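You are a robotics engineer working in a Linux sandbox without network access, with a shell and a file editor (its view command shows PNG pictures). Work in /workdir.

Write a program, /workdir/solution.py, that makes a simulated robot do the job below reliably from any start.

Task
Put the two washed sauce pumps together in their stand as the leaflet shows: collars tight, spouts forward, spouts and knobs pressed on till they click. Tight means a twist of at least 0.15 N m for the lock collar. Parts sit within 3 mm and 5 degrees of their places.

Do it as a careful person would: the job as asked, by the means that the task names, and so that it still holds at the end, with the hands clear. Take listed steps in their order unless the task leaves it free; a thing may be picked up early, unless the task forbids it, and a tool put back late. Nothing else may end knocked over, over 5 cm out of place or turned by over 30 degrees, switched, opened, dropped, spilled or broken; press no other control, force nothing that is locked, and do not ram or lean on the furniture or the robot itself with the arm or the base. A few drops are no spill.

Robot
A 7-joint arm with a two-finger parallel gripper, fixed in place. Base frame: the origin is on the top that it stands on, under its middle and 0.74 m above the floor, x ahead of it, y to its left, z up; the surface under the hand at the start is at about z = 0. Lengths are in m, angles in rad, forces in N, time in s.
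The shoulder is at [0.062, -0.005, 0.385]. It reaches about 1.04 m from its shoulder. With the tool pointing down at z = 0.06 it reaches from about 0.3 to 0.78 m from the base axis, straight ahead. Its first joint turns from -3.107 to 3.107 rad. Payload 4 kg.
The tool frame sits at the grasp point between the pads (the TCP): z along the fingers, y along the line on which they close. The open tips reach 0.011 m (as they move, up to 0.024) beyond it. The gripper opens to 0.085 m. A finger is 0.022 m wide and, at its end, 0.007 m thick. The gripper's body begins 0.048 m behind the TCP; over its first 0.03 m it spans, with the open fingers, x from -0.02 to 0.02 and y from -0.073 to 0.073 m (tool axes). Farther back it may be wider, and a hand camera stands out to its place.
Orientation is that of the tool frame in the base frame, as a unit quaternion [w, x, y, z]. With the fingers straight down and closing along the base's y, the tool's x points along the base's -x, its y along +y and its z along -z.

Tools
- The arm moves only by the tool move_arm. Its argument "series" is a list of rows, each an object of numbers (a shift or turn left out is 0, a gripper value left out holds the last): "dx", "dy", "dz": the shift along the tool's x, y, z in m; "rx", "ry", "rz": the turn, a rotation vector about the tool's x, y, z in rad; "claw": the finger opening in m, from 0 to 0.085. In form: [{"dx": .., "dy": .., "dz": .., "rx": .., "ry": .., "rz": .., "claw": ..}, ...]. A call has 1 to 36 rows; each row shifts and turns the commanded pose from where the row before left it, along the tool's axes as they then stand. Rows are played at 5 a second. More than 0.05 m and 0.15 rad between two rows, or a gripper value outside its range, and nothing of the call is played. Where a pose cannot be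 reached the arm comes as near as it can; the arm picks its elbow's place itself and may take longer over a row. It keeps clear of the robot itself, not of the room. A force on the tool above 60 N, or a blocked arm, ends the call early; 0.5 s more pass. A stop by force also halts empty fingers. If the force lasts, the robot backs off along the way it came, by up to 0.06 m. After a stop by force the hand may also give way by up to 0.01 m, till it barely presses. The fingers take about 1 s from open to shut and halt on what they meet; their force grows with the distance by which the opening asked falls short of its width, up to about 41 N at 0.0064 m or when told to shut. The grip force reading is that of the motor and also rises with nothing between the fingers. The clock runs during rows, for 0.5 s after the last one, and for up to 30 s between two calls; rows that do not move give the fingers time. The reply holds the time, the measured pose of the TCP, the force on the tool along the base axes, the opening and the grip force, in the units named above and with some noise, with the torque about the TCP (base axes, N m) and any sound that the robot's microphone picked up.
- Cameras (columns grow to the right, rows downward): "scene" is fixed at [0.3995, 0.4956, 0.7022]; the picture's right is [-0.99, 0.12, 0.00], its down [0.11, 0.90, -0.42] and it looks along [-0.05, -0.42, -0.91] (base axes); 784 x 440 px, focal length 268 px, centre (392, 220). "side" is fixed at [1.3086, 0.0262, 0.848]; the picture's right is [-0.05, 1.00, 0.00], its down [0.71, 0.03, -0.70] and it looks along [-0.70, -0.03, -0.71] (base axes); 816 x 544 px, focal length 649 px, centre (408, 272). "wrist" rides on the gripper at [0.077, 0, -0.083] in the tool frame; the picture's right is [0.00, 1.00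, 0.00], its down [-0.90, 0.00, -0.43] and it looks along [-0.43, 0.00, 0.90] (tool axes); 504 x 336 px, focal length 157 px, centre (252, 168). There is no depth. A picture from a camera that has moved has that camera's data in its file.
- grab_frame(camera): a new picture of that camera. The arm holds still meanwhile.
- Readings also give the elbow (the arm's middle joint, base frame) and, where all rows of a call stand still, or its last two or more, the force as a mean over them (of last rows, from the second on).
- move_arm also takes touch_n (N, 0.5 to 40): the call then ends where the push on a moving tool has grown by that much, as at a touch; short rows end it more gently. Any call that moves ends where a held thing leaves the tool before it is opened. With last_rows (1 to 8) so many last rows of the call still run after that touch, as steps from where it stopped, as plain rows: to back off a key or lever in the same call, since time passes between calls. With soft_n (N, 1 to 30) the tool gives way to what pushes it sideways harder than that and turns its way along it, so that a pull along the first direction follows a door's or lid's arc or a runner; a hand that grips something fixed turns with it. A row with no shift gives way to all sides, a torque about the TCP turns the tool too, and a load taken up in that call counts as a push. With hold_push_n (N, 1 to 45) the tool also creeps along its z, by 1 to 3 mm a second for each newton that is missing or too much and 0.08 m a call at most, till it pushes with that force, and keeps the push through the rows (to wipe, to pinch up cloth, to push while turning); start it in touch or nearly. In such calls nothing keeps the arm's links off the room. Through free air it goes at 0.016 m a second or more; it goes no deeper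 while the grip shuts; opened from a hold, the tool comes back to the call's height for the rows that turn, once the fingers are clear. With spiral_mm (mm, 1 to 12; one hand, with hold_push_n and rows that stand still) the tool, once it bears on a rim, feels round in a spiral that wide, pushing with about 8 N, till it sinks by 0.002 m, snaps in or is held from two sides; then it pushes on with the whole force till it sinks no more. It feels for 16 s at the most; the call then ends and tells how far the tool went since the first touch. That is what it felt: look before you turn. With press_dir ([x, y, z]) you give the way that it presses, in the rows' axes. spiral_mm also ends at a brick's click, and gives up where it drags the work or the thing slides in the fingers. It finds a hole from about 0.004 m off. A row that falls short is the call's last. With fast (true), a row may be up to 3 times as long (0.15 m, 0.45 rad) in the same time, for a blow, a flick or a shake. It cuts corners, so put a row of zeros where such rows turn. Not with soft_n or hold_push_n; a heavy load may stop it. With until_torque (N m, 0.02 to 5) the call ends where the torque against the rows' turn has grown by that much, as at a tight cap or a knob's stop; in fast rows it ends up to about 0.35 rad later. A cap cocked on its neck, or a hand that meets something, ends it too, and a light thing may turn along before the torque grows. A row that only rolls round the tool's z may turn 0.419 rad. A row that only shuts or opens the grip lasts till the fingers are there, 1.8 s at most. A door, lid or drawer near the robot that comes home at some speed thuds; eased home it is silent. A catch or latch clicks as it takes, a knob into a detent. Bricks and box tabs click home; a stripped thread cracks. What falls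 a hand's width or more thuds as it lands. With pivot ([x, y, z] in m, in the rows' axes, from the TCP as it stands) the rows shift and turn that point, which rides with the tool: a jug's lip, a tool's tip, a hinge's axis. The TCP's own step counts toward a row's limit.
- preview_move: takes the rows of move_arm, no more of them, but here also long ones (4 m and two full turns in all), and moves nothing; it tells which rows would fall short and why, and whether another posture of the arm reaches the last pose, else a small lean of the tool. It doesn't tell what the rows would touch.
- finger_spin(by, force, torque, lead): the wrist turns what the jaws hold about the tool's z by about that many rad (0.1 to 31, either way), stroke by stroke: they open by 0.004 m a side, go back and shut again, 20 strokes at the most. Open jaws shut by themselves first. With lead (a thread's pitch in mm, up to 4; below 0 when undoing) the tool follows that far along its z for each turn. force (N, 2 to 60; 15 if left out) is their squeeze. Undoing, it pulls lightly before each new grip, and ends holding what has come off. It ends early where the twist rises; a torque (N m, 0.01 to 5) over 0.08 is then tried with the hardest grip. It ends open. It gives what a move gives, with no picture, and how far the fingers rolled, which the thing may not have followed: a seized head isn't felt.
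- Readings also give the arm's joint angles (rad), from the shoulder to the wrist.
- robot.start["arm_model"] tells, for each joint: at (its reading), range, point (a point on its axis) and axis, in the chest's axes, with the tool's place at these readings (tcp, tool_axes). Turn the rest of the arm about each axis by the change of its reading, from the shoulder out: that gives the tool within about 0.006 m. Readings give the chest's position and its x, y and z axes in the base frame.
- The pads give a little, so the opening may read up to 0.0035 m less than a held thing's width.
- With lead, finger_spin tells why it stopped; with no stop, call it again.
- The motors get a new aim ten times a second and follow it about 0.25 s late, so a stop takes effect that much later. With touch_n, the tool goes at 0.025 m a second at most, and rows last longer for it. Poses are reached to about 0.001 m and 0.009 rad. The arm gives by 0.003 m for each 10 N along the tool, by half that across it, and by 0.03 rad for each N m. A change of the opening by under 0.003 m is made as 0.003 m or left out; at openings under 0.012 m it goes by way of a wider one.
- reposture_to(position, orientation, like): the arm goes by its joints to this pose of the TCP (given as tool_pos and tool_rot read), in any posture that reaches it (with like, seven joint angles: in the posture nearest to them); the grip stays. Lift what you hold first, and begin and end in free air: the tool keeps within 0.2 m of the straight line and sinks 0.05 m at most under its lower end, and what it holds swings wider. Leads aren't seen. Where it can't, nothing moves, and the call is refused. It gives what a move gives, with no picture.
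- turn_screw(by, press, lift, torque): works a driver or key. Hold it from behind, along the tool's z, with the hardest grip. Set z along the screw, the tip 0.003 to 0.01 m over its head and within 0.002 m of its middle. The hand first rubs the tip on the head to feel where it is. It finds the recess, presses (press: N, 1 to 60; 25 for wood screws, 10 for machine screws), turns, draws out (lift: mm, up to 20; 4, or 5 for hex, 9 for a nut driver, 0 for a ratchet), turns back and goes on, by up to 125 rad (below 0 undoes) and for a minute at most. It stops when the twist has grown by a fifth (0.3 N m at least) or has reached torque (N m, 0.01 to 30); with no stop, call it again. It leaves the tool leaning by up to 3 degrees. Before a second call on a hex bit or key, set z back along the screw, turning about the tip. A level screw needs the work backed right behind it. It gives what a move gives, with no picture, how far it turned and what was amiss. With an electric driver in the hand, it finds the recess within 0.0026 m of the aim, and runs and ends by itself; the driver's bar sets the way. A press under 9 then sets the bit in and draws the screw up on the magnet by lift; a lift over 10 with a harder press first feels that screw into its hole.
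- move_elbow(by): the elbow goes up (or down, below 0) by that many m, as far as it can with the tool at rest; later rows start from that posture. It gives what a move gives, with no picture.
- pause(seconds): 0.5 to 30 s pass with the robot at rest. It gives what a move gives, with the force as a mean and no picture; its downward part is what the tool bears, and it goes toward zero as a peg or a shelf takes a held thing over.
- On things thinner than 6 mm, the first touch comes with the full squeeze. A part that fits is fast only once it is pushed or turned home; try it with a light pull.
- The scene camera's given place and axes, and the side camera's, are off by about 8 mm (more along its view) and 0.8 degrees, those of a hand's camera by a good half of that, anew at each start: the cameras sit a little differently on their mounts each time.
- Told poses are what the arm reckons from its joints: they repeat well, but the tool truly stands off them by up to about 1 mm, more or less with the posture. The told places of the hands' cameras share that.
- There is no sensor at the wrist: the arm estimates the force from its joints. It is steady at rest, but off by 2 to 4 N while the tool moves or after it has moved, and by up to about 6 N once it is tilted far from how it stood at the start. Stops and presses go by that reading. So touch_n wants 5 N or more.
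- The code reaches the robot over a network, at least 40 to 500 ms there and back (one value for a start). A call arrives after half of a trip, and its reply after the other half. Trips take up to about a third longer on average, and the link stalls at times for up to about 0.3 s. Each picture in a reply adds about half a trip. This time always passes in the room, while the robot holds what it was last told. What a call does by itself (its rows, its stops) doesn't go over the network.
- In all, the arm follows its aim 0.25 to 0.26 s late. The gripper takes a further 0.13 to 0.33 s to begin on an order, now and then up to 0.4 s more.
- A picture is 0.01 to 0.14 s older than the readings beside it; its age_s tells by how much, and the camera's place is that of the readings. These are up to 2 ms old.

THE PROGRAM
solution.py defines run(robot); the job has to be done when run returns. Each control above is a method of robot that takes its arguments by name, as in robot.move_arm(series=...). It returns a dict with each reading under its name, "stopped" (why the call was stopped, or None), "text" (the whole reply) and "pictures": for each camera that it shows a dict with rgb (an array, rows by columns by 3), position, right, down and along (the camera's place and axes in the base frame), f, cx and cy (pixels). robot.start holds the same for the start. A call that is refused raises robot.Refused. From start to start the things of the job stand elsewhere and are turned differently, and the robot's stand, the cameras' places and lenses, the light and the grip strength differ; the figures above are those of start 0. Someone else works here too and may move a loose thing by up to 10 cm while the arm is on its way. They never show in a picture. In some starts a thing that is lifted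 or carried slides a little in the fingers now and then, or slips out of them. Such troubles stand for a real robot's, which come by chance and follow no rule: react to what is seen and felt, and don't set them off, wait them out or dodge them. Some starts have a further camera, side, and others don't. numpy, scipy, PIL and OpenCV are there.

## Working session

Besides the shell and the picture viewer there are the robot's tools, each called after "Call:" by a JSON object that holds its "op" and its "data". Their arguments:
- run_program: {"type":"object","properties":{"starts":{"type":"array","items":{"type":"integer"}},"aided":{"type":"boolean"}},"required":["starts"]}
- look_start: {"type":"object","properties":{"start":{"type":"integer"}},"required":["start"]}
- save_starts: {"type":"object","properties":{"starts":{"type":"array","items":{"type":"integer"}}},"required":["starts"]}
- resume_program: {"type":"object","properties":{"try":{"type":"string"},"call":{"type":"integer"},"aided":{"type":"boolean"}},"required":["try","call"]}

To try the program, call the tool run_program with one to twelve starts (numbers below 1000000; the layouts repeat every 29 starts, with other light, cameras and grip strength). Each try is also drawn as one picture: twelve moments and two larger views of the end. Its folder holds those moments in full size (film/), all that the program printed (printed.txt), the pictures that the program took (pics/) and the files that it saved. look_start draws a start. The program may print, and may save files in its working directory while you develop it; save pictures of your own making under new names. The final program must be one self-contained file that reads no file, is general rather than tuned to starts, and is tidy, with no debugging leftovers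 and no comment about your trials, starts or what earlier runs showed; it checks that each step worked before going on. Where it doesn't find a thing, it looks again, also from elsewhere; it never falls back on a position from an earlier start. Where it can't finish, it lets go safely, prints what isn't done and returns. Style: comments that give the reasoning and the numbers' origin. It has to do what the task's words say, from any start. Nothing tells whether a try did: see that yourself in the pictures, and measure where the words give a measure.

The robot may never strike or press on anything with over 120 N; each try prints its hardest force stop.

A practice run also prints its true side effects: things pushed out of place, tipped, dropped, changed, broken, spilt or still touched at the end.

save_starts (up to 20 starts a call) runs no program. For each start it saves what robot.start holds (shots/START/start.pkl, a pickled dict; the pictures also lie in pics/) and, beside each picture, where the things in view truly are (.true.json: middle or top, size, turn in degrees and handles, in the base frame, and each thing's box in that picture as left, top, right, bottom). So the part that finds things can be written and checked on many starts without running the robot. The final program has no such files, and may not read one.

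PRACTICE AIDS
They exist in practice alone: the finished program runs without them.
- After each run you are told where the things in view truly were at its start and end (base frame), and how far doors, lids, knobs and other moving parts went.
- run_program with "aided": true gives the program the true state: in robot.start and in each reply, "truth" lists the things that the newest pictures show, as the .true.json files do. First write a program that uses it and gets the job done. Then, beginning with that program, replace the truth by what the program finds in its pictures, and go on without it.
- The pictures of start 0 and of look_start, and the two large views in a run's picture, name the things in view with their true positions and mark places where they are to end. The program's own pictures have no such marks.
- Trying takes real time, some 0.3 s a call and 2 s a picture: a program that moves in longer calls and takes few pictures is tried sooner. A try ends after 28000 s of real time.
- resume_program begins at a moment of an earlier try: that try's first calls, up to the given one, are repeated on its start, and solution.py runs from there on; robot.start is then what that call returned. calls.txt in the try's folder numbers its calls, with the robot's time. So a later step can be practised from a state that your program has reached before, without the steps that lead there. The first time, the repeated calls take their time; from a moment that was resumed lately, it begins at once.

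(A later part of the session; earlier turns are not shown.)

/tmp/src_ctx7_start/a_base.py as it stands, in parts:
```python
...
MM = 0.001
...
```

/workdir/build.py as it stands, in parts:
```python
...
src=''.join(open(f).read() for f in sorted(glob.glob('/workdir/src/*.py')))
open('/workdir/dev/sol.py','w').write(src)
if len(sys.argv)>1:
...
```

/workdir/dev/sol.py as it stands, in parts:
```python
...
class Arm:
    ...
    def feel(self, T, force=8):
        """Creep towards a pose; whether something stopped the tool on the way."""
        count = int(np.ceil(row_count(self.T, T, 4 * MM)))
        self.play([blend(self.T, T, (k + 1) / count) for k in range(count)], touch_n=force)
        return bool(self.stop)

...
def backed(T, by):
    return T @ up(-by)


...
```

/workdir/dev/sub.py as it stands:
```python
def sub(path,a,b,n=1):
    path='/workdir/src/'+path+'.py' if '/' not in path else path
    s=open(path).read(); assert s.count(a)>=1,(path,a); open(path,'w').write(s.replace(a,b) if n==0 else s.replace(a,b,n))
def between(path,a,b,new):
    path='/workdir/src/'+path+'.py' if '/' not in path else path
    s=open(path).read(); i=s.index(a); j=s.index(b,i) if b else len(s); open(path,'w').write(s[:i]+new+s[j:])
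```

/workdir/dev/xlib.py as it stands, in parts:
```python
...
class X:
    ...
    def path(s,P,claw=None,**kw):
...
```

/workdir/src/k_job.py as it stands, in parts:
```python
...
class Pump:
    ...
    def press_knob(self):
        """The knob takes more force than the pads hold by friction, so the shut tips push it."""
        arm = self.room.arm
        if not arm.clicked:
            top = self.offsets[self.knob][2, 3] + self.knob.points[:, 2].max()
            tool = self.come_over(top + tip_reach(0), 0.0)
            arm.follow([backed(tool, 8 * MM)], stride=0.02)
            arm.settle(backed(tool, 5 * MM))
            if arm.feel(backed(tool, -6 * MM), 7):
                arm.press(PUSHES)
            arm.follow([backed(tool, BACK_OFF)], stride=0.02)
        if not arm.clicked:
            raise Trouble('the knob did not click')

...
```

View /workdir/runs/038_start183/film.png

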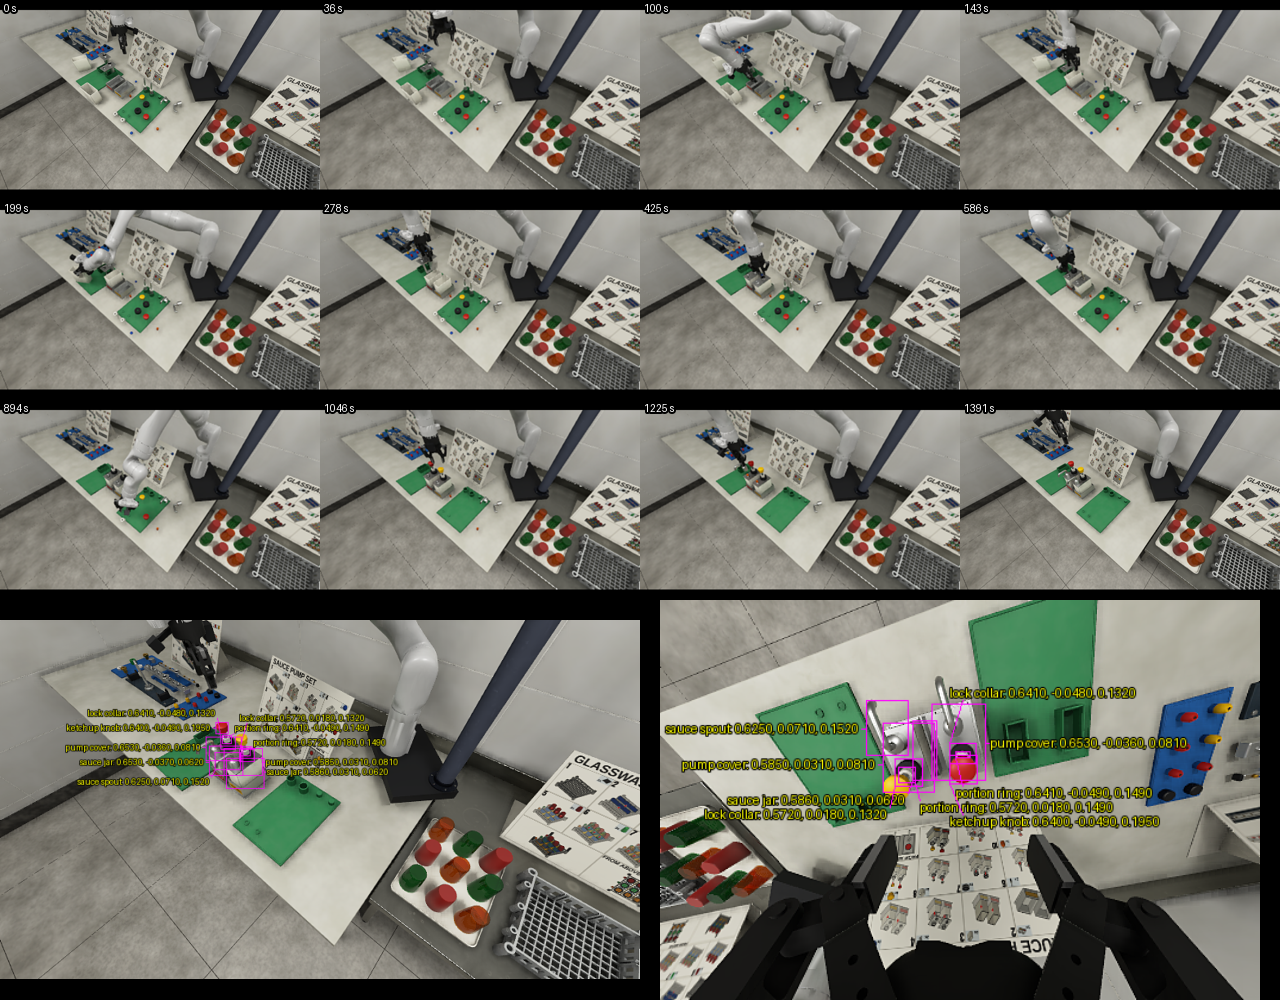

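```bash
cd /workdir && grep -n "" runs/038_start183/moves.txt | awk -F: '{print $2}' | awk '$1>=622 && $1<=645' | cut -c1-220; cat src/e_arm.py
```

```text
622 979.1 pause 0 {'seconds'
625 981.8 move_arm 7  [641.6 -48.0 288.6] F [-1.5, 1.5, -1.3] M [-0.16, -0.33, -0.06] w0.0 e [0.36, 0.07, 0.67] j [1.2, -0.5, 1.3, -0.9]   
626 983.5 move_arm 5  [641.3 -46.9 241.0] F [0.2, 0.9, 3.2] M [-0.12, 0.01, 0.11] w0.0 e [0.37, 0.08, 0.65] j [1.2, -0.6, 1.3, -0.8]   
627 984.4 move_arm 1  [641.3 -46.4 239.5] F [-0.7, 0.2, 1.4] M [0.06, -0.2, 0.04] w0.0 e [0.37, 0.08, 0.66] j [1.2, -0.6, 1.2, -0.8]   
628 985.4 move_arm 1  [640.9 -47.7 238.4] F [-1.7, 0.5, 1.1] M [0.09, -0.46, -0.05] w0.0 e [0.37, 0.08, 0.65] j [1.2, -0.6, 1.2, -0.8]   
629 986.2 move_arm 1  [641.4 -46.5 239.6] F [-1.8, 0.5, 1.1] M [0.07, -0.48, -0.1] w0.0 e [0.37, 0.08, 0.65] j [1.2, -0.6, 1.2, -0.8]   
630 987.5 move_arm 3 {'touch_n'
631 989.2 move_arm 5  [640.1 -47.5 283.4] F [1.1, 1.7, -0.1] M [-0.21, -0.03, -0.05] w0.0 e [0.36, 0.07, 0.67] j [1.2, -0.5, 1.3, -0.9]   
633 990.8 move_arm 3  [641.2 -47.4 288.2] F [-0.2, 0.8, -0.8] M [-0.28, -0.19, -0.06] w0.0 e [0.36, 0.07, 0.67] j [1.2, -0.5, 1.4, -0.9]   
634 992.5 move_arm 5  [641.8 -46.9 242.6] F [-0.5, -0.5, 1.2] M [0.15, -0.14, 0.02] w0.0 e [0.37, 0.08, 0.66] j [1.2, -0.6, 1.2, -0.9]   
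635 993.3 move_arm 1  [640.9 -47.0 238.6] F [-0.4, 1.1, 2.1] M [-0.14, -0.1, -0.04] w0.0 e [0.37, 0.08, 0.66] j [1.2, -0.6, 1.2, -0.9]   
636 994.2 move_arm 1  [641.3 -47.0 238.5] F [-0.6, 0.7, 1.6] M [-0.04, -0.18, -0.01] w0.0 e [0.37, 0.08, 0.65] j [1.2, -0.6, 1.2, -0.9]   
637 995.2 move_arm 1  [640.8 -46.6 238.6] F [-0.8, 2.0, 1.6] M [-0.23, -0.24, 0.06] w0.0 e [0.37, 0.08, 0.66] j [1.2, -0.6, 1.2, -0.9]   
638 996.9 move_arm 3 {'touch_n'
639 999.4 move_arm 9 {'hold_push_n'
640 1000.2 move_arm 1  [644.2 -46.8 231.8] F [-2.5, 1.8, 20.7] M [0.05, -0.21, 0.0] w0.0 e [0.38, 0.08, 0.65] j [1.2, -0.6, 1.2, -0.8]   
641 1001.1 move_arm 1  [643.9 -47.0 231.9] F [-1.5, 2.5, 12.8] M [-0.16, -0.17, 0.01] w0.0 e [0.38, 0.08, 0.65] j [1.2, -0.6, 1.2, -0.9]   
642 1002.0 move_arm 1  [642.9 -47.5 231.7] F [-0.9, 2.4, 10.0] M [-0.15, -0.09, -0.01] w0.0 e [0.38, 0.08, 0.65] j [1.2, -0.6, 1.2, -0.9]   
643 1002.9 move_arm 1  [642.1 -47.1 231.7] F [0.2, 2.1, 8.3] M [-0.19, -0.02, -0.06] w0.0 e [0.38, 0.08, 0.65] j [1.2, -0.6, 1.2, -0.9]   
644 1004.6 move_arm 5  [640.5 -47.9 284.6] F [-1.3, 0.6, -1.9] M [0.06, -0.25, -0.07] w0.0 e [0.36, 0.07, 0.67] j [1.2, -0.5, 1.3, -0.9]   


# ---------------------------------------------------------------------------
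# The arm: what it reaches, and its moves.
# ---------------------------------------------------------------------------

class Trouble(Exception):
    """A step went wrong; looking again and starting the step anew may mend it."""


class Slipped(Trouble):
    """The part has left the hand."""


class Tangled(Trouble):
    """The arm's present posture doesn't let it go on."""


class Missing(Trouble):
    """A part was not found anywhere on the bench."""


# From the arm's model: the shoulder, and the lengths to elbow, wrist and TCP.
SHOULDER = np.array([0.06, 0, 0.385])
UPPER_ARM, FOREARM, HAND_LENGTH = 0.4208, 0.3143, 0.3095
# The elbow's range puts the wrist 0.244 to 0.735 m from the shoulder; some is kept to spare.
NEAREST, FARTHEST = 0.252, 0.725
DOWN = np.diag([-1.0, 1, -1])


def to_chart(T):
    """A tool pose as the arm feels it: the wrist's radius and bearing, the TCP's height, and
    the tool's roll and lean against that bearing. The last joint's stop lies at roll 0, so a
    straight line between two such points never runs into it."""
    wrist = T[:3, 3] - HAND_LENGTH * T[:3, 2] - SHOULDER
    bearing = np.arctan2(wrist[1], wrist[0])
    R = rot(-bearing * EZ) @ T[:3, :3]
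    lean = between(-EZ, R[:, 2])
    roll = yaw_of(lean.T @ R @ DOWN) % (2 * np.pi)
    return np.array([norm(wrist[:2]), bearing, T[2, 3], roll, *cv2.Rodrigues(lean)[0][:2, 0]])


def from_chart(point):
    """The inverse; a wrist out of reach is drawn in to the nearest radius that it has."""
    radius, bearing, height, roll = point[:4]
    R = rot(bearing * EZ) @ rot([*point[4:], 0]) @ rot(roll * EZ) @ DOWN
    rise = height - HAND_LENGTH * R[2, 2] - SHOULDER[2]
    limits = np.array([NEAREST - 4 * MM, FARTHEST + 4 * MM])
    radius = np.clip(radius, *np.sqrt(np.maximum(limits ** 2 - rise ** 2, 0)))
    p = SHOULDER + radius * np.array([np.cos(bearing), np.sin(bearing), 0]) + HAND_LENGTH * R[:, 2]
    return pose((p[0], p[1], height), R)


def wrist_and_elbow(T):
    """Where the two are at these tool poses, with the elbow as high as it goes."""
    reach = T[..., :3, 3] - HAND_LENGTH * T[..., :3, 2] - SHOULDER
    far, out = norm(reach), unit(reach * (1, 1, 0))
    cosine = (UPPER_ARM ** 2 + far ** 2 - FOREARM ** 2) / (2 * UPPER_ARM * far)
    lift = (np.arcsin(reach[..., 2] / far) + np.arccos(np.clip(cosine, -1, 1)))[..., None]
    return SHOULDER + reach, SHOULDER + UPPER_ARM * (np.cos(lift) * out + np.sin(lift) * EZ)


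def strain(T):
    """How awkward tool poses are with the elbow up: 0 for easy, infinite if out of reach."""
    wrist, elbow = wrist_and_elbow(T)
    far, forearm, side = norm(wrist - SHOULDER), unit(wrist - elbow), unit(np.cross(EZ, wrist - SHOULDER))
    Q = np.stack([np.cross(side, forearm), side, forearm], -2) @ T[..., :3, :3]
    bend = np.arccos(np.clip(Q[..., 2, 2], -1, 1))
    # Joints 5 and 7 share the twist. With the wrist nearly straight, joint 5 need not turn.
    twist = -np.arctan2(Q[..., 1, 0] - Q[..., 0, 1], Q[..., 0, 0] + Q[..., 1, 1])
    fifth = np.arctan2(-Q[..., 1, 2], np.abs(Q[..., 0, 2]) + 0.1) * np.sign(Q[..., 0, 2])
    seventh = np.maximum(np.abs(wrap(twist - np.pi) - fifth), np.abs(wrap(twist - np.pi)))

    def ramp(value, easy, limit):
        share = np.maximum((value - easy) / (limit - easy), 0)
        return np.where(share > 1, np.inf, 2 * share ** 2)

    # Joint 6 ends at 2.04 rad and joint 7 at 3.05 rad.
    return (ramp(far, 0.67, FARTHEST) + ramp(far, 0.30, NEAREST) + ramp(bend, 1.6, 1.95)
            + ramp(seventh, 2.1, 2.8) + ramp(np.abs(fifth), 0.7, 2.2))


def shifted(T, by):
    return pose(by) @ T


def row_count(A, B, stride=0.046):
    """Rows needed between two poses: one may hold 0.05 m and 0.15 rad."""
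    distance, angle = gap(A, B)
    return max(distance / stride, angle / 0.135)


def as_rows(T, poses):
    rows = []
    for goal in poses:
        step = inv(T) @ goal
        values = map(float, (*step[:3, 3], *rotvec(step[:3, :3])))
        rows.append(dict(zip(('dx', 'dy', 'dz', 'rx', 'ry', 'rz'), values)))
        T = goal
    return rows


class Arm:
    def __init__(self, robot):
        self.robot = robot
        self.mount = np.zeros(6)
        # Whether a click was heard since a part was last taken, and whether the fingers are told shut.
        self.clicked = self.shut = False
        self.read(robot.start)
        # The places told with the pictures are some mm off those that the tool's readings give.
        # The readings are what the arm moves by, so the camera's place is worked out from them.
        self.lens = inv(self.T) @ told_pose(robot.start['pictures']['wrist'])

    def call(self, control, **arguments):
        try:
            return getattr(self.robot, control)(**arguments)
        except self.robot.Refused as refusal:
            raise Trouble(f'{control} was refused ({refusal})') from refusal

    def move(self, rows, **options):
        self.read(self.call('move_arm', series=rows, **options))

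    def read(self, reply):
        turned = Rotation.from_quat(np.roll(reply['tool_rot'], -1)).as_matrix()
        self.T, self.angles = pose(reply['tool_pos'], turned), np.array(reply['joint angles'])
        self.width = min(max(reply['gripper_width'], 0), 0.085)
        self.reply, self.stop = reply, reply['stopped'] or ''
        self.clicked |= any(sound in str(reply.get('heard')) for sound in ('snap', 'click'))
        if 'left the tool' in self.stop:
            raise Slipped('the part slipped out of the fingers')

    def chart(self):
        """The present chart point; the last joint tells on which side of its stop it is."""
        point = to_chart(self.T)
        roll = self.angles[6] + np.pi
        point[3] += 2 * np.pi * round((roll - point[3]) / (2 * np.pi))
        return point

    def play(self, poses, claw=None, **options):
        """Go through poses that lie a row apart. A touch that was asked for ends it quietly."""
        for first in range(0, len(poses), 36):
            rows = as_rows(self.T, poses[first:first + 36])
            if claw is not None:
                rows[0]['claw'] = float(claw)
            self.move(rows, **options)
            if self.stop and 'as was asked' in self.stop:
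                return
            if self.stop:
                raise Trouble(f'the arm was stopped ({self.stop})')
            if any('out of reach' in key for key in self.reply):
                raise Tangled('a pose was out of reach')

    def follow(self, path, claw=None, stride=0.046):
        """Go along a path from the present pose, easing in and out."""
        path = [self.T] + list(path)
        marks = np.cumsum([0] + [row_count(a, b, stride) + 1e-6 for a, b in zip(path, path[1:])])
        speeds = np.r_[0.5, np.ones(int(np.ceil(max(marks[-1] - 1.2, 0)))), 0.5, 0.2]
        places = np.interp(np.cumsum(speeds) / speeds.sum() * marks[-1], marks, range(len(path)))
        places = [(min(int(p), len(path) - 2), p) for p in places]
        self.play([blend(path[k], path[k + 1], p - k) for k, p in places], claw)

    def foresee(self, path):
        """Where the elbow would be along a path, and the joints' angles at its end. The arm turns
        its joints as little as it can."""
        model, chest = self.robot.start['arm_model'], np.array(self.reply['chest position'])
        angles, elbows = self.angles, []
        for goal in path:
            for _ in range(2):
                motion, points, axes = pose(chest), [], []
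                for point, axis, angle in zip(np.array(model['point']), unit(model['axis']), angles - model['at']):
                    points.append(apply(motion, point))
                    axes.append(motion[:3, :3] @ axis)
                    motion = motion @ pose(point) @ turn(axis, angle) @ pose(-point)
                T = motion @ pose(model['tcp'], np.transpose(model['tool_axes']))
                rates = np.hstack([np.cross(axes, T[:3, 3] - points), axes]).T
                error = np.r_[(goal - T)[:3, 3], rotvec(goal[:3, :3] @ T[:3, :3].T)]
                angles = angles + rates.T @ np.linalg.solve(rates @ rates.T + 1e-4 * np.eye(6), error)
            elbows.append(points[3])
        return np.array(elbows), angles

    def settle(self, T):
        """A move ends about 1 mm off; small moves that follow take most of that out."""
        for _ in range(3):
            distance, angle = gap(self.T, T)
            if distance < 0.35 * MM and angle < 0.3 * DEG:
                return
            self.follow([T]) if row_count(self.T, T) > 0.2 else self.play([T])

    def feel(self, T, force=8):
        """Creep towards a pose; whether something stopped the tool on the way."""
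        count = int(np.ceil(row_count(self.T, T, 4 * MM)))
        self.play([blend(self.T, T, (k + 1) / count) for k in range(count)], touch_n=force)
        return bool(self.stop)

    def jaws(self, opening):
        self.shut = opening == 0
        self.move([{'claw': float(opening)}])

    def press(self, forces):
        """Push straight down, harder each time, until something clicks; then ease off."""
        idle = self.reply['force'][2]
        down = [float(v) for v in self.T[:3, :3].T @ -EZ]
        for force in forces:
            if self.clicked:
                break
            if force <= 45:
                self.move([{'dz': 0.0}] * 9, hold_push_n=force, press_dir=down)
            else:
                # Beyond what the robot holds by itself: the arm gives by 0.3 mm or more a newton.
                lacking = force - (self.reply['force'][2] - idle)
                self.move(as_rows(self.T, [shifted(self.T, -EZ * np.clip(lacking, 0, 12) * 0.3 * MM)] * 4))
        for _ in range(4):
            load = self.reply['force'][2] - idle
            if load > 7:
                self.play([shifted(self.T, EZ * load * 0.25 * MM)])

    def spin(self, **arguments):
        """Turn what is in the fingers, stroke by stroke; whether it came to the twist asked for."""
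        self.read(self.call('finger_spin', **arguments))
        return 'rose to the torque' in self.stop

    def can_follow(self, path):
        """Ask the robot whether it would keep to a path; it knows its own elbow best."""
        pick = np.unique(np.linspace(0, len(path) - 1, 30).round().astype(int))
        with contextlib.suppress(Trouble):
            rows = as_rows(self.T, [path[k] for k in pick])
            return 'would fall short' not in self.call('preview_move', series=rows)
        return False

    def snap(self):
        """A picture from the hand, once that has come to rest."""
        self.read(self.call('pause', seconds=0.5))
        picture = self.call('grab_frame', camera='wrist')['pictures']['wrist']
        return View(picture, self.T @ self.lens, self.mount, self.T, self.width)
```

```bash
cd /workdir && for s in 176 188 192 195; do echo "== $s"; grep -n "RECOVER\|HEARD\|hunt\|make_room\|MAKE" runs/038_start$s/log.txt | cut -c1-160; done
```

```text
== 176
51: 229  395 p43 HEARD thud
143: 569 1074 p97 HEARD snap
155: 624 1154 p103 HEARD snap
197: 819 1469 p126 HEARD snap
204: 848 1524 p131 RECOVER the part slipped out of the fingers
205: 865 1550 p135  hunted ['spout [228.1 68.4 13.1] y115 t107.7']
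224: 937 1683 p146 HEARD snap
== 188
76: 359  559 p67 HEARD thud
87: 394  604 p73 HEARD thud
94: 419  638 p78 RECOVER the part slipped out of the fingers
95: 436  659 p82  hunted ['plunger [240.2 -114.2 74.2] y176 t1.1 err[0.2 -0.2 -2.8]', 'plunger [241.8 -172.6 76.3] y-130 t3.5 err[1.8 1.4 -0.7]']
176: 780 1282 p130 HEARD snap
188: 833 1352 p136 HEARD snap
228:1008 1603 p159 HEARD snap
239:1047 1664 p165 HEARD snap
== 192
38: 178  228 p36 RECOVER the cover was moved
66: 284  353 p54 HEARD thud
148: 587  861 p102 HEARD snap
160: 656  934 p108 HEARD snap
203: 833 1163 p132 HEARD snap
224: 910 1264 p145 HEARD snap
== 195
69: 328  490 p63 HEARD thud
153: 646 1072 p113 HEARD snap
165: 699 1139 p119 HEARD snap
226: 953 1510 p153 HEARD snap
253:1057 1672 p170 HEARD snap
```

```bash
cd /workdir && awk '$1>=629 && $1<=640' runs/038_start183/moves.txt | cut -c1-260; grep -n "^63[0-9]" runs/038_start183/calls.txt | cut -c1-200; echo; sed -n 195,226p runs/038_start176/log.txt | cut -c1-200; echo; sed -n 86,112p runs/038_start188/log.txt | cut -c1-200
```

```text
629 986.2 move_arm 1  [641.4 -46.5 239.6] F [-1.8, 0.5, 1.1] M [0.07, -0.48, -0.1] w0.0 e [0.37, 0.08, 0.65] j [1.2, -0.6, 1.2, -0.8]   
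630 987.5 move_arm 3 {'touch_n': 7} [642.6 -46.9 233.2] F [-1.1, 2.0, 7.8] M [-0.13, -0.16, -0.11] w0.0 e [0.37, 0.08, 0.65] j [1.3, -0.6, 1.2, -0.8]   
631 989.2 move_arm 5  [640.1 -47.5 283.4] F [1.1, 1.7, -0.1] M [-0.21, -0.03, -0.05] w0.0 e [0.36, 0.07, 0.67] j [1.2, -0.5, 1.3, -0.9]   
633 990.8 move_arm 3  [641.2 -47.4 288.2] F [-0.2, 0.8, -0.8] M [-0.28, -0.19, -0.06] w0.0 e [0.36, 0.07, 0.67] j [1.2, -0.5, 1.4, -0.9]   
634 992.5 move_arm 5  [641.8 -46.9 242.6] F [-0.5, -0.5, 1.2] M [0.15, -0.14, 0.02] w0.0 e [0.37, 0.08, 0.66] j [1.2, -0.6, 1.2, -0.9]   
635 993.3 move_arm 1  [640.9 -47.0 238.6] F [-0.4, 1.1, 2.1] M [-0.14, -0.1, -0.04] w0.0 e [0.37, 0.08, 0.66] j [1.2, -0.6, 1.2, -0.9]   
636 994.2 move_arm 1  [641.3 -47.0 238.5] F [-0.6, 0.7, 1.6] M [-0.04, -0.18, -0.01] w0.0 e [0.37, 0.08, 0.65] j [1.2, -0.6, 1.2, -0.9]   
637 995.2 move_arm 1  [640.8 -46.6 238.6] F [-0.8, 2.0, 1.6] M [-0.23, -0.24, 0.06] w0.0 e [0.37, 0.08, 0.66] j [1.2, -0.6, 1.2, -0.9]   
638 996.9 move_arm 3 {'touch_n': 7} [641.6 -47.3 233.2] F [-0.2, 0.9, 1.9] M [0.0, -0.16, 0.0] w0.0 e [0.38, 0.08, 0.65] j [1.2, -0.6, 1.2, -0.9]  stopped in row 3: the force on the tool changed by as much as was aske 
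639 999.4 move_arm 9 {'hold_push_n': 32} [644.6 -47.2 231.7] F [-7.1, 1.9, 32.7] M [0.09, -0.16, 0.04] w0.0 e [0.37, 0.08, 0.65] j [1.2, -0.6, 1.2, -0.8] snap  
640 1000.2 move_arm 1  [644.2 -46.8 231.8] F [-2.5, 1.8, 20.7] M [0.05, -0.21, 0.0] w0.0 e [0.38, 0.08, 0.65] j [1.2, -0.6, 1.2, -0.8]   
630:630 987.5 s move_arm
631:631 989.2 s move_arm
632:632 989.5 s preview_move
633:633 990.8 s move_arm
634:634 992.5 s move_arm
635:635 993.3 s move_arm
636:636 994.2 s move_arm
637:637 995.2 s move_arm
638:638 996.9 s move_arm
639:639 999.4 s move_arm

 813 1459 p126  aim mouth [-0.6 0.1 11.1] seat [-0.6 0.1 0.1]
 818 1467 p126  short 0.5 off [0.5 -0.3]
 819 1469 p126 HEARD snap
 830 1482 p128  measured cover [385.2 -439.1 81.6] y-1 t0.7 err[-0.8 -0.1 0.6] off[-0.3 -0.7]
 830 1482 p128  accept spout [442.3 -439.1 152.7] y-1 t2.6 err[-0.7 -0.1 0.7] rel [1.2 -1.0 0.5] -0.8 b0.45
 830 1482 p128 == spout forward and pressed on yel  real 1700
 838 1497 p130  seen spout [242.2 69.3 13.1] y114 t107.7 b0.60
 840 1511 p130  plan 14.1 w30 lean 48/61 open 52/42 -> cover rest t1
 848 1524 p131 !! take the part slipped out of the fingers
 848 1524 p131 RECOVER the part slipped out of the fingers
 865 1550 p135  hunted ['spout [228.1 68.4 13.1] y115 t107.7']
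 873 1570 p137  seen spout [228.2 68.3 13.1] y115 t107.7 b0.59
 875 1583 p137  plan 14.1 w30 lean 48/61 open 52/42 -> cover rest t1
 880 1592 p138  took spout [228.2 68.4 13.1] y115 t107.7 moved [0.0 0.0 0.0] w29.9
 880 1592 p138  way 45 foot [45, 33, 29, 38, 54, 77, 136, 199, 176]
 883 1600 p138  raised [5.2 -116.2 66.0] tool [0.3 0.5 0.0]
 887 1605 p139  inhand spout [435.6 -358.5 207.4] y-45 t2.3 d [-0.5 0.0 0.3] [-0.8  1.6  0.5] s0.54
 887 1605 p139  aim mouth [0.4 0.7 21.0] seat [0.4 0.7 -0.0]
 890 1608 p140  inhand spout [436.6 -358.6 206.6] y-44 t1.4 d [-0.2 -0.0 0.3] [ 0.   0.4 -0. ] s0.53
 890 1608 p140  aim mouth [0.4 0.5 21.0] seat [0.4 0.5 0.0]
 895 1616 p140  short 0.3 off [-0.1 0.4]
 905 1628 p142  seen spout [438.2 -357.6 152.0] y-44 t3.4 b0.57
 911 1638 p144  measured cover [386.4 -341.6 81.4] y2 t0.6 err[0.4 0.4 0.4] off[0.4 -0.5]
 911 1638 p144  accept spout [438.1 -357.9 152.1] y-44 t4.5 rel [-0.1 -1.7 1.1] -45.8 b0.56
 913 1644 p144  plan 0.3 w11 lean 4/1 open 33/23 -> cover
 921 1657 p145  took spout [438.3 -357.7 152.1] y-44 t4.5 moved [0.1 0.3 -0.0] w11.2
 924 1661 p146  inhand spout [443.5 -340.1 165.3] y2 t0.3 d [-0.1 -0.1 -0.0] [-0.   1.1 -0.3] s0.25
 924 1661 p146  aim mouth [-0.6 -0.6 11.1] seat [-0.6 -0.6 0.1]
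 929 1668 p146  short 0.7 off [0.4 0.1]
 937 1683 p146 HEARD snap
 948 1699 p148  measured cover [387.1 -342.9 81.3] y0 t0.7 err[0.1 0.1 0.3] off[1.0 -1.7]
 948 1699 p148  accept spout [443.6 -342.4 151.8] y1 t1.8 rel [0.7 -0.8 -0.1] 0.5 b0.51

 393  602 p73  short 0.0 off [-0.2 -0.4]
 394  604 p73 HEARD thud
 401  612 p75  measured cover [336.3 -293.3 80.9] y0 t0.1 err[-0.7 -0.3 -0.1] off[0.7 -1.9]
 401  612 p75  accept ball [0.0 0.1 8.5] y0 t0.0 rel [-318.9 293.7 -134.2]  
 401  612 p75 == plunger in place red  real 706
 409  622 p77  seen plunger [240.5 -172.8 75.9] y-33 t0.2 err[0.5 0.2 -1.1] b0.57
 411  626 p77  plan 0.5 w12 lean 15/13 open 34/24 -> cover
 419  638 p78 !! take the part slipped out of the fingers
 419  638 p78 RECOVER the part slipped out of the fingers
 436  659 p82  hunted ['plunger [240.2 -114.2 74.2] y176 t1.1 err[0.2 -0.2 -2.8]', 'plunger [241.8 -172.6 76.3] y-130 t3.5 err[1.8 1.4 -0.7]']
 444  670 p84  seen plunger [240.6 -173.9 75.2] y-36 t0.4 err[0.6 0.1 -1.8] b0.56
 446  674 p84  plan 0.5 w12 lean 15/13 open 34/24 -> cover
 454  686 p85  took plunger [240.5 -174.0 75.3] y-156 t0.4 err[0.5 0.0 -1.7] moved [-0.1 0.1 0.0] w11.9
 454  686 p85  way 26 foot [52, 52, 81, 141, 156, 156, 156, 156, 170]
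 458  690 p86  inhand plunger [307.9 -384.2 239.1] y151 t1.9 err[-0.1 -0.2 -0.9] d [-0.6 -0.0 -0.1] [-0.  -0.3 -0. ] s0.44
 458  690 p86  aim mouth [-0.2 -0.3 82.0] seat [-0.2 -0.3 0.0]
 484  723 p86  short -0.8 off [-0.5 -0.5]
 492  732 p88  measured cover [334.8 -390.0 81.5] y1 t2.2 err[0.8 -1.0 0.5] off[1.4 -1.9]
 492  732 p88  accept plunger [316.6 -390.4 120.9] y151 t1.1 err[-0.4 -1.4 -2.1] rel [-1.3 -0.7 -1.4]  b0.36
 492  732 p88 == plunger in place yel  real 810
 500  742 p90  seen plunger [240.1 -114.4 75.0] y-45 t0.1 err[0.1 -0.4 -2.0] b0.49
 502  748 p90  plan 0.7 w12 lean 15/15 open 34/24 -> cover
 509  758 p91  took plunger [240.0 -114.3 75.5] y-180 t0.3 err[0.0 -0.3 -1.5] moved [-0.1 0.2 0.4] w11.9
 509  758 p91  way 34 foot [52, 51, 51, 51, 51, 101, 156, 156, 170]
 513  766 p92  inhand plunger [328.8 -290.4 238.8] y15 t0.7 err[0.8 0.6 -1.2] d [-0.3 0.0 -0.1] [-0.   0.5 -0. ] s0.48
 513  766 p92  aim mouth [0.1 0.4 82.0] seat [0.1 0.4 -0.0]
 519  778 p92  short -0.7 off [-0.7 0.1]
```

```bash
cd /workdir && python3 - <<'E'
import sys; sys.path.insert(0,'/workdir/dev')
from sub import sub
sub('src/k_job.py',"if arm.feel(backed(tool, -6 * MM), 7):","if arm.feel(backed(tool, -11 * MM), 7):")
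E
python3 build.py trace; cat src/a_base.py | head -30; cat build.py
```

```text
import contextlib
import copy
import dataclasses
import functools
import heapq
import itertools

import numpy as np
import cv2
from scipy.optimize import linprog
from scipy.spatial import cKDTree
from scipy.spatial.transform import Rotation

MM = 0.001
DEG = np.pi / 180
EX, EY, EZ = np.eye(3)


# ---------------------------------------------------------------------------
# Rigid motions. A pose is a 4 x 4 matrix, in metres.
# ---------------------------------------------------------------------------

def norm(v):
    return np.linalg.norm(v, axis=-1)


def unit(v):
    v = np.asarray(v, float)
    return v / np.maximum(norm(v), 1e-12)[..., None]

import glob,sys
src=''.join(open(f).read() for f in sorted(glob.glob('/workdir/src/*.py')))
open('/workdir/dev/sol.py','w').write(src)
if len(sys.argv)>1:
    open('/workdir/solution.py','w').write(src if sys.argv[1]=='final' else "import sys\nsys.path.insert(0,'/workdir/dev')\n"+src+open('/workdir/dev/'+sys.argv[1]+'.py').read())
```

Call:
{"op": "run_program", "data": {"starts": [197,198,215,218,228,230,231,204], "aided": true}}

```text
start 197: the program ran to its end; ended at 1562 s after 994 calls; force stops 0; side effects: none; picture: runs/039_start197/film.png
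truly, at the start (base frame, m): sauce jar middle [0.278, -0.538, 0.054], turned 125.0 degrees; pump cover middle [-0.068, -0.281, 0.061], turned 101.0 degrees; valve ball middle [0.731, -0.458, 0.009], turned -126.0 degrees; pump plunger middle [0.477, -0.29, 0.077], turned 180.0 degrees; portion ring middle [0.29, -0.258, 0.008], turned 171.0 degrees; outlet valve middle [0.72, -0.516, 0.011], turned 130.0 degrees; sauce jar middle [0.042, -0.518, 0.062], turned -40.0 degrees; pump cover middle [-0.137, -0.438, 0.055], turned -18.0 degrees; valve ball middle [0.628, -0.149, 0.009], turned 106.0 degrees; pump plunger middle [0.536, -0.29, 0.077], turned 180.0 degrees; portion ring middle [0.412, -0.267, 0.008], turned -66.0 degrees; outlet valve middle [0.716, -0.439, 0.011], turned -151.0 degrees; lock collar middle [0.557, -0.45, 0.017], turned 180.0 degrees; ketchup knob middle [0.63, -0.45, 0.021], turned 180.0 degrees; sauce spout middle [0.802, -0.512, 0.013], turned -104.0 degrees; lock collar middle [0.563, -0.378, 0.017], turned 180.0 degrees
truly, at the end (base frame, m): sauce jar middle [0.263, -0.386, 0.062], turned -180.0 degrees; pump cover middle [0.264, -0.385, 0.081], turned 0.0 degrees; valve ball middle [0.36, -0.368, 0.041], turned -167.0 degrees; pump plunger middle [0.264, -0.367, 0.123], turned 31.0 degrees; portion ring middle [0.263, -0.368, 0.149], turned -149.0 degrees; outlet valve middle [0.36, -0.42, 0.131], turned 96.0 degrees; sauce jar middle [0.359, -0.386, 0.062], turned 0.0 degrees; pump cover middle [0.359, -0.387, 0.081], turned 1.0 degrees; valve ball middle [0.264, -0.368, 0.041], turned 50.0 degrees; pump plunger middle [0.359, -0.369, 0.123], turned 160.0 degrees; portion ring middle [0.359, -0.369, 0.149], turned -16.0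 degrees; outlet valve middle [0.264, -0.418, 0.131], turned -38.0 degrees; lock collar middle [0.359, -0.369, 0.132], turned 140.0 degrees; ketchup knob middle [0.264, -0.367, 0.195], turned 149.0 degrees; sauce spout middle [0.36, -0.444, 0.152], turned 0.0 degrees; lock collar middle [0.263, -0.367, 0.132], turned 26.0 degrees
Both pumps are assembled.

start 198: the program ran to its end; ended at 1822 s after 1003 calls; force stops 0; side effects: none; picture: runs/039_start198/film.png
truly, at the start (base frame, m): sauce jar middle [0.837, -0.189, 0.062], turned 58.0 degrees; pump cover middle [0.747, -0.412, 0.029], turned 110.0 degrees; valve ball middle [0.639, 0.058, 0.009], turned 179.0 degrees; pump plunger middle [0.363, 0.048, 0.077], turned -45.0 degrees; portion ring middle [0.398, -0.024, 0.008], turned -6.0 degrees; outlet valve middle [0.659, 0.088, 0.011], turned -25.0 degrees; sauce jar middle [0.793, -0.024, 0.062], turned -27.0 degrees; pump cover middle [0.652, -0.18, 0.063], turned 134.0 degrees; valve ball middle [0.331, 0.372, 0.009], turned -26.0 degrees; pump plunger middle [0.321, 0.089, 0.077], turned -45.0 degrees; portion ring middle [0.601, 0.106, 0.008], turned -65.0 degrees; outlet valve middle [0.379, 0.082, 0.019], turned 166.0 degrees; lock collar middle [0.46, 0.174, 0.017], turned -18.0 degrees; ketchup knob middle [0.311, 0.209, 0.021], turned -14.0 degrees; sauce spout middle [0.211, 0.069, 0.013], turned -139.0 degrees; lock collar middle [0.364, 0.171, 0.017], turned -45.0 degrees
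truly, at the end (base frame, m): sauce jar middle [0.514, 0.032, 0.062], turned 135.0 degrees; pump cover middle [0.513, 0.033, 0.081], turned 135.0 degrees; valve ball middle [0.572, -0.051, 0.041], turned 105.0 degrees; pump plunger middle [0.571, -0.05, 0.123], turned 109.0 degrees; portion ring middle [0.5, 0.02, 0.149], turned -172.0 degrees; outlet valve middle [0.607, -0.013, 0.131], turned -99.0 degrees; sauce jar middle [0.583, -0.037, 0.062], turned -45.0 degrees; pump cover middle [0.584, -0.037, 0.081], turned 136.0 degrees; valve ball middle [0.5, 0.021, 0.041], turned -82.0 degrees; pump plunger middle [0.501, 0.02, 0.123], turned 128.0 degrees; portion ring middle [0.571, -0.05, 0.149], turned 123.0 degrees; outlet valve middle [0.537, 0.056, 0.131], turned 147.0 degrees; lock collar middle [0.571, -0.05, 0.132], turned -135.0 degrees; ketchup knob middle [0.571, -0.05, 0.195], turned -169.0 degrees; sauce spout middle [0.624, 0.004, 0.152], turned 136.0 degrees; lock collar middle [0.501, 0.02, 0.132], turned -167.0 degrees
Both pumps are assembled.

start 215: the program ran to its end; ended at 1536 s after 1069 calls; force stops 0; side effects: none; picture: runs/039_start215/film.png
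truly, at the start (base frame, m): sauce jar middle [0.847, -0.271, 0.062], turned 91.0 degrees; pump cover middle [0.596, -0.428, 0.025], turned -148.0 degrees; valve ball middle [0.756, 0.032, 0.009], turned -99.0 degrees; pump plunger middle [0.398, 0.012, 0.077], turned -45.0 degrees; portion ring middle [0.648, 0.084, 0.008], turned 100.0 degrees; outlet valve middle [0.519, 0.068, 0.007], turned 47.0 degrees; sauce jar middle [0.778, -0.121, 0.062], turned -3.0 degrees; pump cover middle [0.675, -0.228, 0.063], turned 128.0 degrees; valve ball middle [0.469, 0.333, 0.009], turned -67.0 degrees; pump plunger middle [0.356, 0.054, 0.077], turned -45.0 degrees; portion ring middle [0.335, 0.317, 0.008], turned -25.0 degrees; outlet valve middle [0.624, 0.153, 0.011], turned -49.0 degrees; lock collar middle [0.455, 0.182, 0.017], turned -45.0 degrees; ketchup knob middle [0.403, 0.233, 0.021], turned -45.0 degrees; sauce spout middle [0.259, 0.023, 0.013], turned -177.0 degrees; lock collar middle [0.4, 0.135, 0.017], turned -45.0 degrees
truly, at the end (base frame, m): sauce jar middle [0.551, -0.005, 0.062], turned 135.0 degrees; pump cover middle [0.55, -0.004, 0.081], turned 135.0 degrees; valve ball middle [0.606, -0.086, 0.041], turned 41.0 degrees; pump plunger middle [0.606, -0.085, 0.123], turned -49.0 degrees; portion ring middle [0.606, -0.085, 0.149], turned 35.0 degrees; outlet valve middle [0.643, -0.05, 0.131], turned 177.0 degrees; sauce jar middle [0.619, -0.073, 0.062], turned -45.0 degrees; pump cover middle [0.619, -0.072, 0.081], turned 135.0 degrees; valve ball middle [0.538, -0.017, 0.041], turned 85.0 degrees; pump plunger middle [0.538, -0.017, 0.123], turned 100.0 degrees; portion ring middle [0.538, -0.017, 0.149], turned -123.0 degrees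; outlet valve middle [0.574, 0.018, 0.131], turned -125.0 degrees; lock collar middle [0.538, -0.017, 0.132], turned 107.0 degrees; ketchup knob middle [0.606, -0.085, 0.195], turned -172.0 degrees; sauce spout middle [0.66, -0.032, 0.152], turned 135.0 degrees; lock collar middle [0.606, -0.085, 0.132], turned -162.0 degrees
Trying again, as the part slipped out of the fingers.
Trying again, as the part slipped out of the fingers.
Both pumps are assembled.

start 218: the program ran to its end; ended at 1622 s after 882 calls; force stops 0; side effects: none; picture: runs/039_start218/film.png
truly, at the start (base frame, m): sauce jar middle [0.892, -0.164, 0.062], turned 41.0 degrees; pump cover middle [0.813, -0.386, 0.029], turned 134.0 degrees; valve ball middle [0.417, -0.019, 0.009], turned -82.0 degrees; pump plunger middle [0.363, 0.047, 0.077], turned -45.0 degrees; portion ring middle [0.665, 0.032, 0.008], turned -163.0 degrees; outlet valve middle [0.338, 0.017, 0.019], turned -28.0 degrees; sauce jar middle [0.75, -0.044, 0.062], turned 149.0 degrees; pump cover middle [0.653, -0.206, 0.063], turned 134.0 degrees; valve ball middle [0.15, 0.228, 0.009], turned -173.0 degrees; pump plunger middle [0.321, 0.089, 0.077], turned -45.0 degrees; portion ring middle [0.595, 0.187, 0.008], turned -10.0 degrees; outlet valve middle [0.654, 0.1, 0.011], turned 3.0 degrees; lock collar middle [0.419, 0.217, 0.017], turned -45.0 degrees; ketchup knob middle [0.368, 0.269, 0.021], turned -45.0 degrees; sauce spout middle [0.284, 0.133, 0.04], turned 135.0 degrees; lock collar middle [0.38, 0.144, 0.017], turned 31.0 degrees
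truly, at the end (base frame, m): sauce jar middle [0.514, 0.031, 0.062], turned 135.0 degrees; pump cover middle [0.514, 0.032, 0.081], turned 136.0 degrees; valve ball middle [0.572, -0.049, 0.041], turned -74.0 degrees; pump plunger middle [0.571, -0.049, 0.123], turned -61.0 degrees; portion ring middle [0.571, -0.049, 0.149], turned 29.0 degrees; outlet valve middle [0.537, 0.055, 0.131], turned -46.0 degrees; sauce jar middle [0.583, -0.037, 0.062], turned 135.0 degrees; pump cover middle [0.583, -0.036, 0.081], turned 135.0 degrees; valve ball middle [0.502, 0.019, 0.041], turned -33.0 degrees; pump plunger middle [0.502, 0.019, 0.123], turned 132.0 degrees; portion ring middle [0.502, 0.019, 0.149], turned 139.0 degrees; outlet valve middle [0.607, -0.014, 0.131], turned -101.0 degrees; lock collar middle [0.502, 0.019, 0.132], turned 165.0 degrees; ketchup knob middle [0.571, -0.049, 0.195], turned -112.0 degrees; sauce spout middle [0.624, 0.004, 0.152], turned 135.0 degrees; lock collar middle [0.571, -0.049, 0.132], turned -88.0 degrees
Both pumps are assembled.

start 228: the program ran to its end; ended at 1177 s after 831 calls; force stops 0; side effects: none; picture: runs/039_start228/film.png
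truly, at the start (base frame, m): sauce jar middle [0.845, -0.118, 0.062], turned 147.0 degrees; pump cover middle [0.77, -0.269, 0.059], turned -133.0 degrees; valve ball middle [0.659, 0.106, 0.009], turned -144.0 degrees; pump plunger middle [0.363, 0.118, 0.077], turned -45.0 degrees; portion ring middle [0.339, 0.423, 0.008], turned 146.0 degrees; outlet valve middle [0.574, 0.275, 0.011], turned -9.0 degrees; sauce jar middle [0.621, 0.192, 0.054], turned 140.0 degrees; pump cover middle [0.64, -0.117, 0.063], turned 135.0 degrees; valve ball middle [0.705, 0.081, 0.009], turned 70.0 degrees; pump plunger middle [0.321, 0.16, 0.077], turned -45.0 degrees; portion ring middle [0.397, 0.031, 0.008], turned -132.0 degrees; outlet valve middle [0.435, 0.404, 0.019], turned -155.0 degrees; lock collar middle [0.419, 0.288, 0.017], turned -45.0 degrees; ketchup knob middle [0.368, 0.339, 0.021], turned -45.0 degrees; sauce spout middle [0.284, 0.204, 0.04], turned 135.0 degrees; lock collar middle [0.364, 0.241, 0.017], turned -45.0 degrees
truly, at the end (base frame, m): sauce jar middle [0.515, 0.102, 0.062], turned 135.0 degrees; pump cover middle [0.515, 0.102, 0.081], turned 136.0 degrees; valve ball middle [0.571, 0.02, 0.041], turned -142.0 degrees; pump plunger middle [0.571, 0.02, 0.123], turned -41.0 degrees; portion ring middle [0.503, 0.089, 0.149], turned 28.0 degrees; outlet valve middle [0.607, 0.056, 0.131], turned -87.0 degrees; sauce jar middle [0.583, 0.033, 0.062], turned 135.0 degrees; pump cover middle [0.583, 0.033, 0.081], turned 135.0 degrees; valve ball middle [0.502, 0.088, 0.041], turned -36.0 degrees; pump plunger middle [0.503, 0.089, 0.123], turned -47.0 degrees; portion ring middle [0.571, 0.021, 0.149], turned 48.0 degrees; outlet valve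 middle [0.537, 0.126, 0.131], turned 96.0 degrees; lock collar middle [0.503, 0.089, 0.132], turned 167.0 degrees; ketchup knob middle [0.571, 0.02, 0.195], turned -100.0 degrees; sauce spout middle [0.623, 0.074, 0.152], turned 136.0 degrees; lock collar middle [0.571, 0.02, 0.132], turned -95.0 degrees
Both pumps are assembled.

start 230: the program ran to its end; ended at 1466 s after 969 calls; force stops 0; side effects: none; picture: runs/039_start230/film.png
truly, at the start (base frame, m): sauce jar middle [0.878, -0.182, 0.062], turned 160.0 degrees; pump cover middle [0.738, -0.288, 0.063], turned 138.0 degrees; valve ball middle [0.62, 0.087, 0.009], turned -173.0 degrees; pump plunger middle [0.363, 0.048, 0.077], turned -45.0 degrees; portion ring middle [0.702, 0.025, 0.008], turned 141.0 degrees; outlet valve middle [0.158, 0.068, 0.011], turned 121.0 degrees; sauce jar middle [0.762, -0.079, 0.062], turned 35.0 degrees; pump cover middle [0.657, -0.214, 0.063], turned 138.0 degrees; valve ball middle [0.349, 0.379, 0.009], turned -57.0 degrees; pump plunger middle [0.321, 0.089, 0.077], turned -45.0 degrees; portion ring middle [0.566, 0.237, 0.008], turned -70.0 degrees; outlet valve middle [0.362, 0.435, 0.011], turned 113.0 degrees; lock collar middle [0.419, 0.217, 0.017], turned -45.0 degrees; ketchup knob middle [0.368, 0.269, 0.021], turned -45.0 degrees; sauce spout middle [0.284, 0.133, 0.04], turned 135.0 degrees; lock collar middle [0.364, 0.171, 0.017], turned -45.0 degrees
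truly, at the end (base frame, m): sauce jar middle [0.514, 0.032, 0.062], turned 135.0 degrees; pump cover middle [0.513, 0.032, 0.081], turned 135.0 degrees; valve ball middle [0.569, -0.05, 0.041], turned -7.0 degrees; pump plunger middle [0.569, -0.051, 0.123], turned -74.0 degrees; portion ring middle [0.569, -0.051, 0.149], turned 111.0 degrees; outlet valve middle [0.606, -0.016, 0.131], turned 6.0 degrees; sauce jar middle [0.582, -0.038, 0.062], turned 135.0 degrees; pump cover middle [0.582, -0.038, 0.081], turned 134.0 degrees; valve ball middle [0.501, 0.019, 0.041], turned -134.0 degrees; pump plunger middle [0.5, 0.019, 0.123], turned 142.0 degrees; portion ring middle [0.5, 0.019, 0.149], turned 164.0 degrees; outlet valve middle [0.536, 0.054, 0.131], turned -15.0 degrees; lock collar middle [0.5, 0.019, 0.132], turned 106.0 degrees; ketchup knob middle [0.569, -0.051, 0.195], turned -112.0 degrees; sauce spout middle [0.623, 0.001, 0.152], turned 134.0 degrees; lock collar middle [0.569, -0.051, 0.132], turned -168.0 degrees
Both pumps are assembled.

start 231: the program ran to its end; ended at 1335 s after 929 calls; force stops 0; side effects: none; picture: runs/039_start231/film.png
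truly, at the start (base frame, m): sauce jar middle [0.861, -0.17, 0.062], turned 145.0 degrees; pump cover middle [0.802, -0.386, 0.029], turned 126.0 degrees; valve ball middle [0.435, 0.094, 0.017], turned 55.0 degrees; pump plunger middle [0.327, 0.012, 0.077], turned -45.0 degrees; portion ring middle [0.557, 0.09, 0.008], turned -124.0 degrees; outlet valve middle [0.6, 0.161, 0.011], turned -40.0 degrees; sauce jar middle [0.642, 0.04, 0.054], turned -138.0 degrees; pump cover middle [0.568, -0.257, 0.063], turned -139.0 degrees; valve ball middle [0.439, 0.277, 0.009], turned -124.0 degrees; pump plunger middle [0.286, 0.054, 0.077], turned -45.0 degrees; portion ring middle [0.134, 0.039, 0.008], turned 34.0 degrees; outlet valve middle [0.37, -0.031, 0.011], turned 14.0 degrees; lock collar middle [0.384, 0.182, 0.017], turned -45.0 degrees; ketchup knob middle [0.322, 0.219, 0.021], turned 8.0 degrees; sauce spout middle [0.502, 0.151, 0.018], turned -19.0 degrees; lock collar middle [0.329, 0.135, 0.017], turned -45.0 degrees
truly, at the end (base frame, m): sauce jar middle [0.48, -0.004, 0.062], turned 135.0 degrees; pump cover middle [0.479, -0.004, 0.081], turned 135.0 degrees; valve ball middle [0.536, -0.086, 0.041], turned 67.0 degrees; pump plunger middle [0.535, -0.086, 0.123], turned -60.0 degrees; portion ring middle [0.535, -0.086, 0.149], turned 110.0 degrees; outlet valve middle [0.502, 0.019, 0.131], turned -121.0 degrees; sauce jar middle [0.548, -0.073, 0.062], turned 135.0 degrees; pump cover middle [0.548, -0.073, 0.081], turned 135.0 degrees; valve ball middle [0.467, -0.017, 0.041], turned 71.0 degrees; pump plunger middle [0.466, -0.017, 0.123], turned -43.0 degrees; portion ring middle [0.466, -0.017, 0.149], turned -61.0 degrees; outlet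 valve middle [0.571, -0.051, 0.131], turned -53.0 degrees; lock collar middle [0.466, -0.017, 0.132], turned 74.0 degrees; ketchup knob middle [0.535, -0.086, 0.195], turned 94.0 degrees; sauce spout middle [0.588, -0.033, 0.152], turned 135.0 degrees; lock collar middle [0.535, -0.086, 0.132], turned 103.0 degrees
Both pumps are assembled.

start 204: the program ran to its end; ended at 1412 s after 946 calls; force stops 0; side effects: none; picture: runs/039_start204/film.png
truly, at the start (base frame, m): sauce jar middle [0.784, -0.096, 0.062], turned -34.0 degrees; pump cover middle [0.797, -0.291, 0.055], turned -44.0 degrees; valve ball middle [0.25, 0.084, 0.009], turned -145.0 degrees; pump plunger middle [0.363, 0.048, 0.077], turned -45.0 degrees; portion ring middle [0.584, 0.188, 0.008], turned -121.0 degrees; outlet valve middle [0.458, 0.078, 0.011], turned -114.0 degrees; sauce jar middle [0.72, 0.016, 0.061], turned 46.0 degrees; pump cover middle [0.603, -0.167, 0.063], turned 128.0 degrees; valve ball middle [0.591, 0.096, 0.009], turned 178.0 degrees; pump plunger middle [0.321, 0.089, 0.077], turned -45.0 degrees; portion ring middle [0.171, 0.017, 0.008], turned 95.0 degrees; outlet valve middle [0.552, 0.259, 0.011], turned 14.0 degrees; lock collar middle [0.438, 0.193, 0.017], turned -176.0 degrees; ketchup knob middle [0.374, 0.248, 0.021], turned -39.0 degrees; sauce spout middle [0.448, 0.354, 0.013], turned 82.0 degrees; lock collar middle [0.364, 0.171, 0.017], turned -45.0 degrees
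truly, at the end (base frame, m): sauce jar middle [0.515, 0.031, 0.062], turned -45.0 degrees; pump cover middle [0.515, 0.031, 0.081], turned 135.0 degrees; valve ball middle [0.503, 0.017, 0.041], turned 39.0 degrees; pump plunger middle [0.57, -0.049, 0.123], turned -69.0 degrees; portion ring middle [0.57, -0.05, 0.149], turned 171.0 degrees; outlet valve middle [0.607, -0.013, 0.131], turned -156.0 degrees; sauce jar middle [0.583, -0.037, 0.062], turned 135.0 degrees; pump cover middle [0.584, -0.037, 0.081], turned 135.0 degrees; valve ball middle [0.572, -0.049, 0.041], turned 108.0 degrees; pump plunger middle [0.502, 0.018, 0.123], turned 138.0 degrees; portion ring middle [0.502, 0.018, 0.149], turned -33.0 degrees; outlet valve middle [0.538, 0.054, 0.131], turned -58.0 degrees; lock collar middle [0.571, -0.05, 0.132], turned 119.0 degrees; ketchup knob middle [0.57, -0.049, 0.195], turned -94.0 degrees; sauce spout middle [0.623, 0.004, 0.152], turned 136.0 degrees; lock collar middle [0.502, 0.018, 0.132], turned 176.0 degrees
Both pumps are assembled.
```

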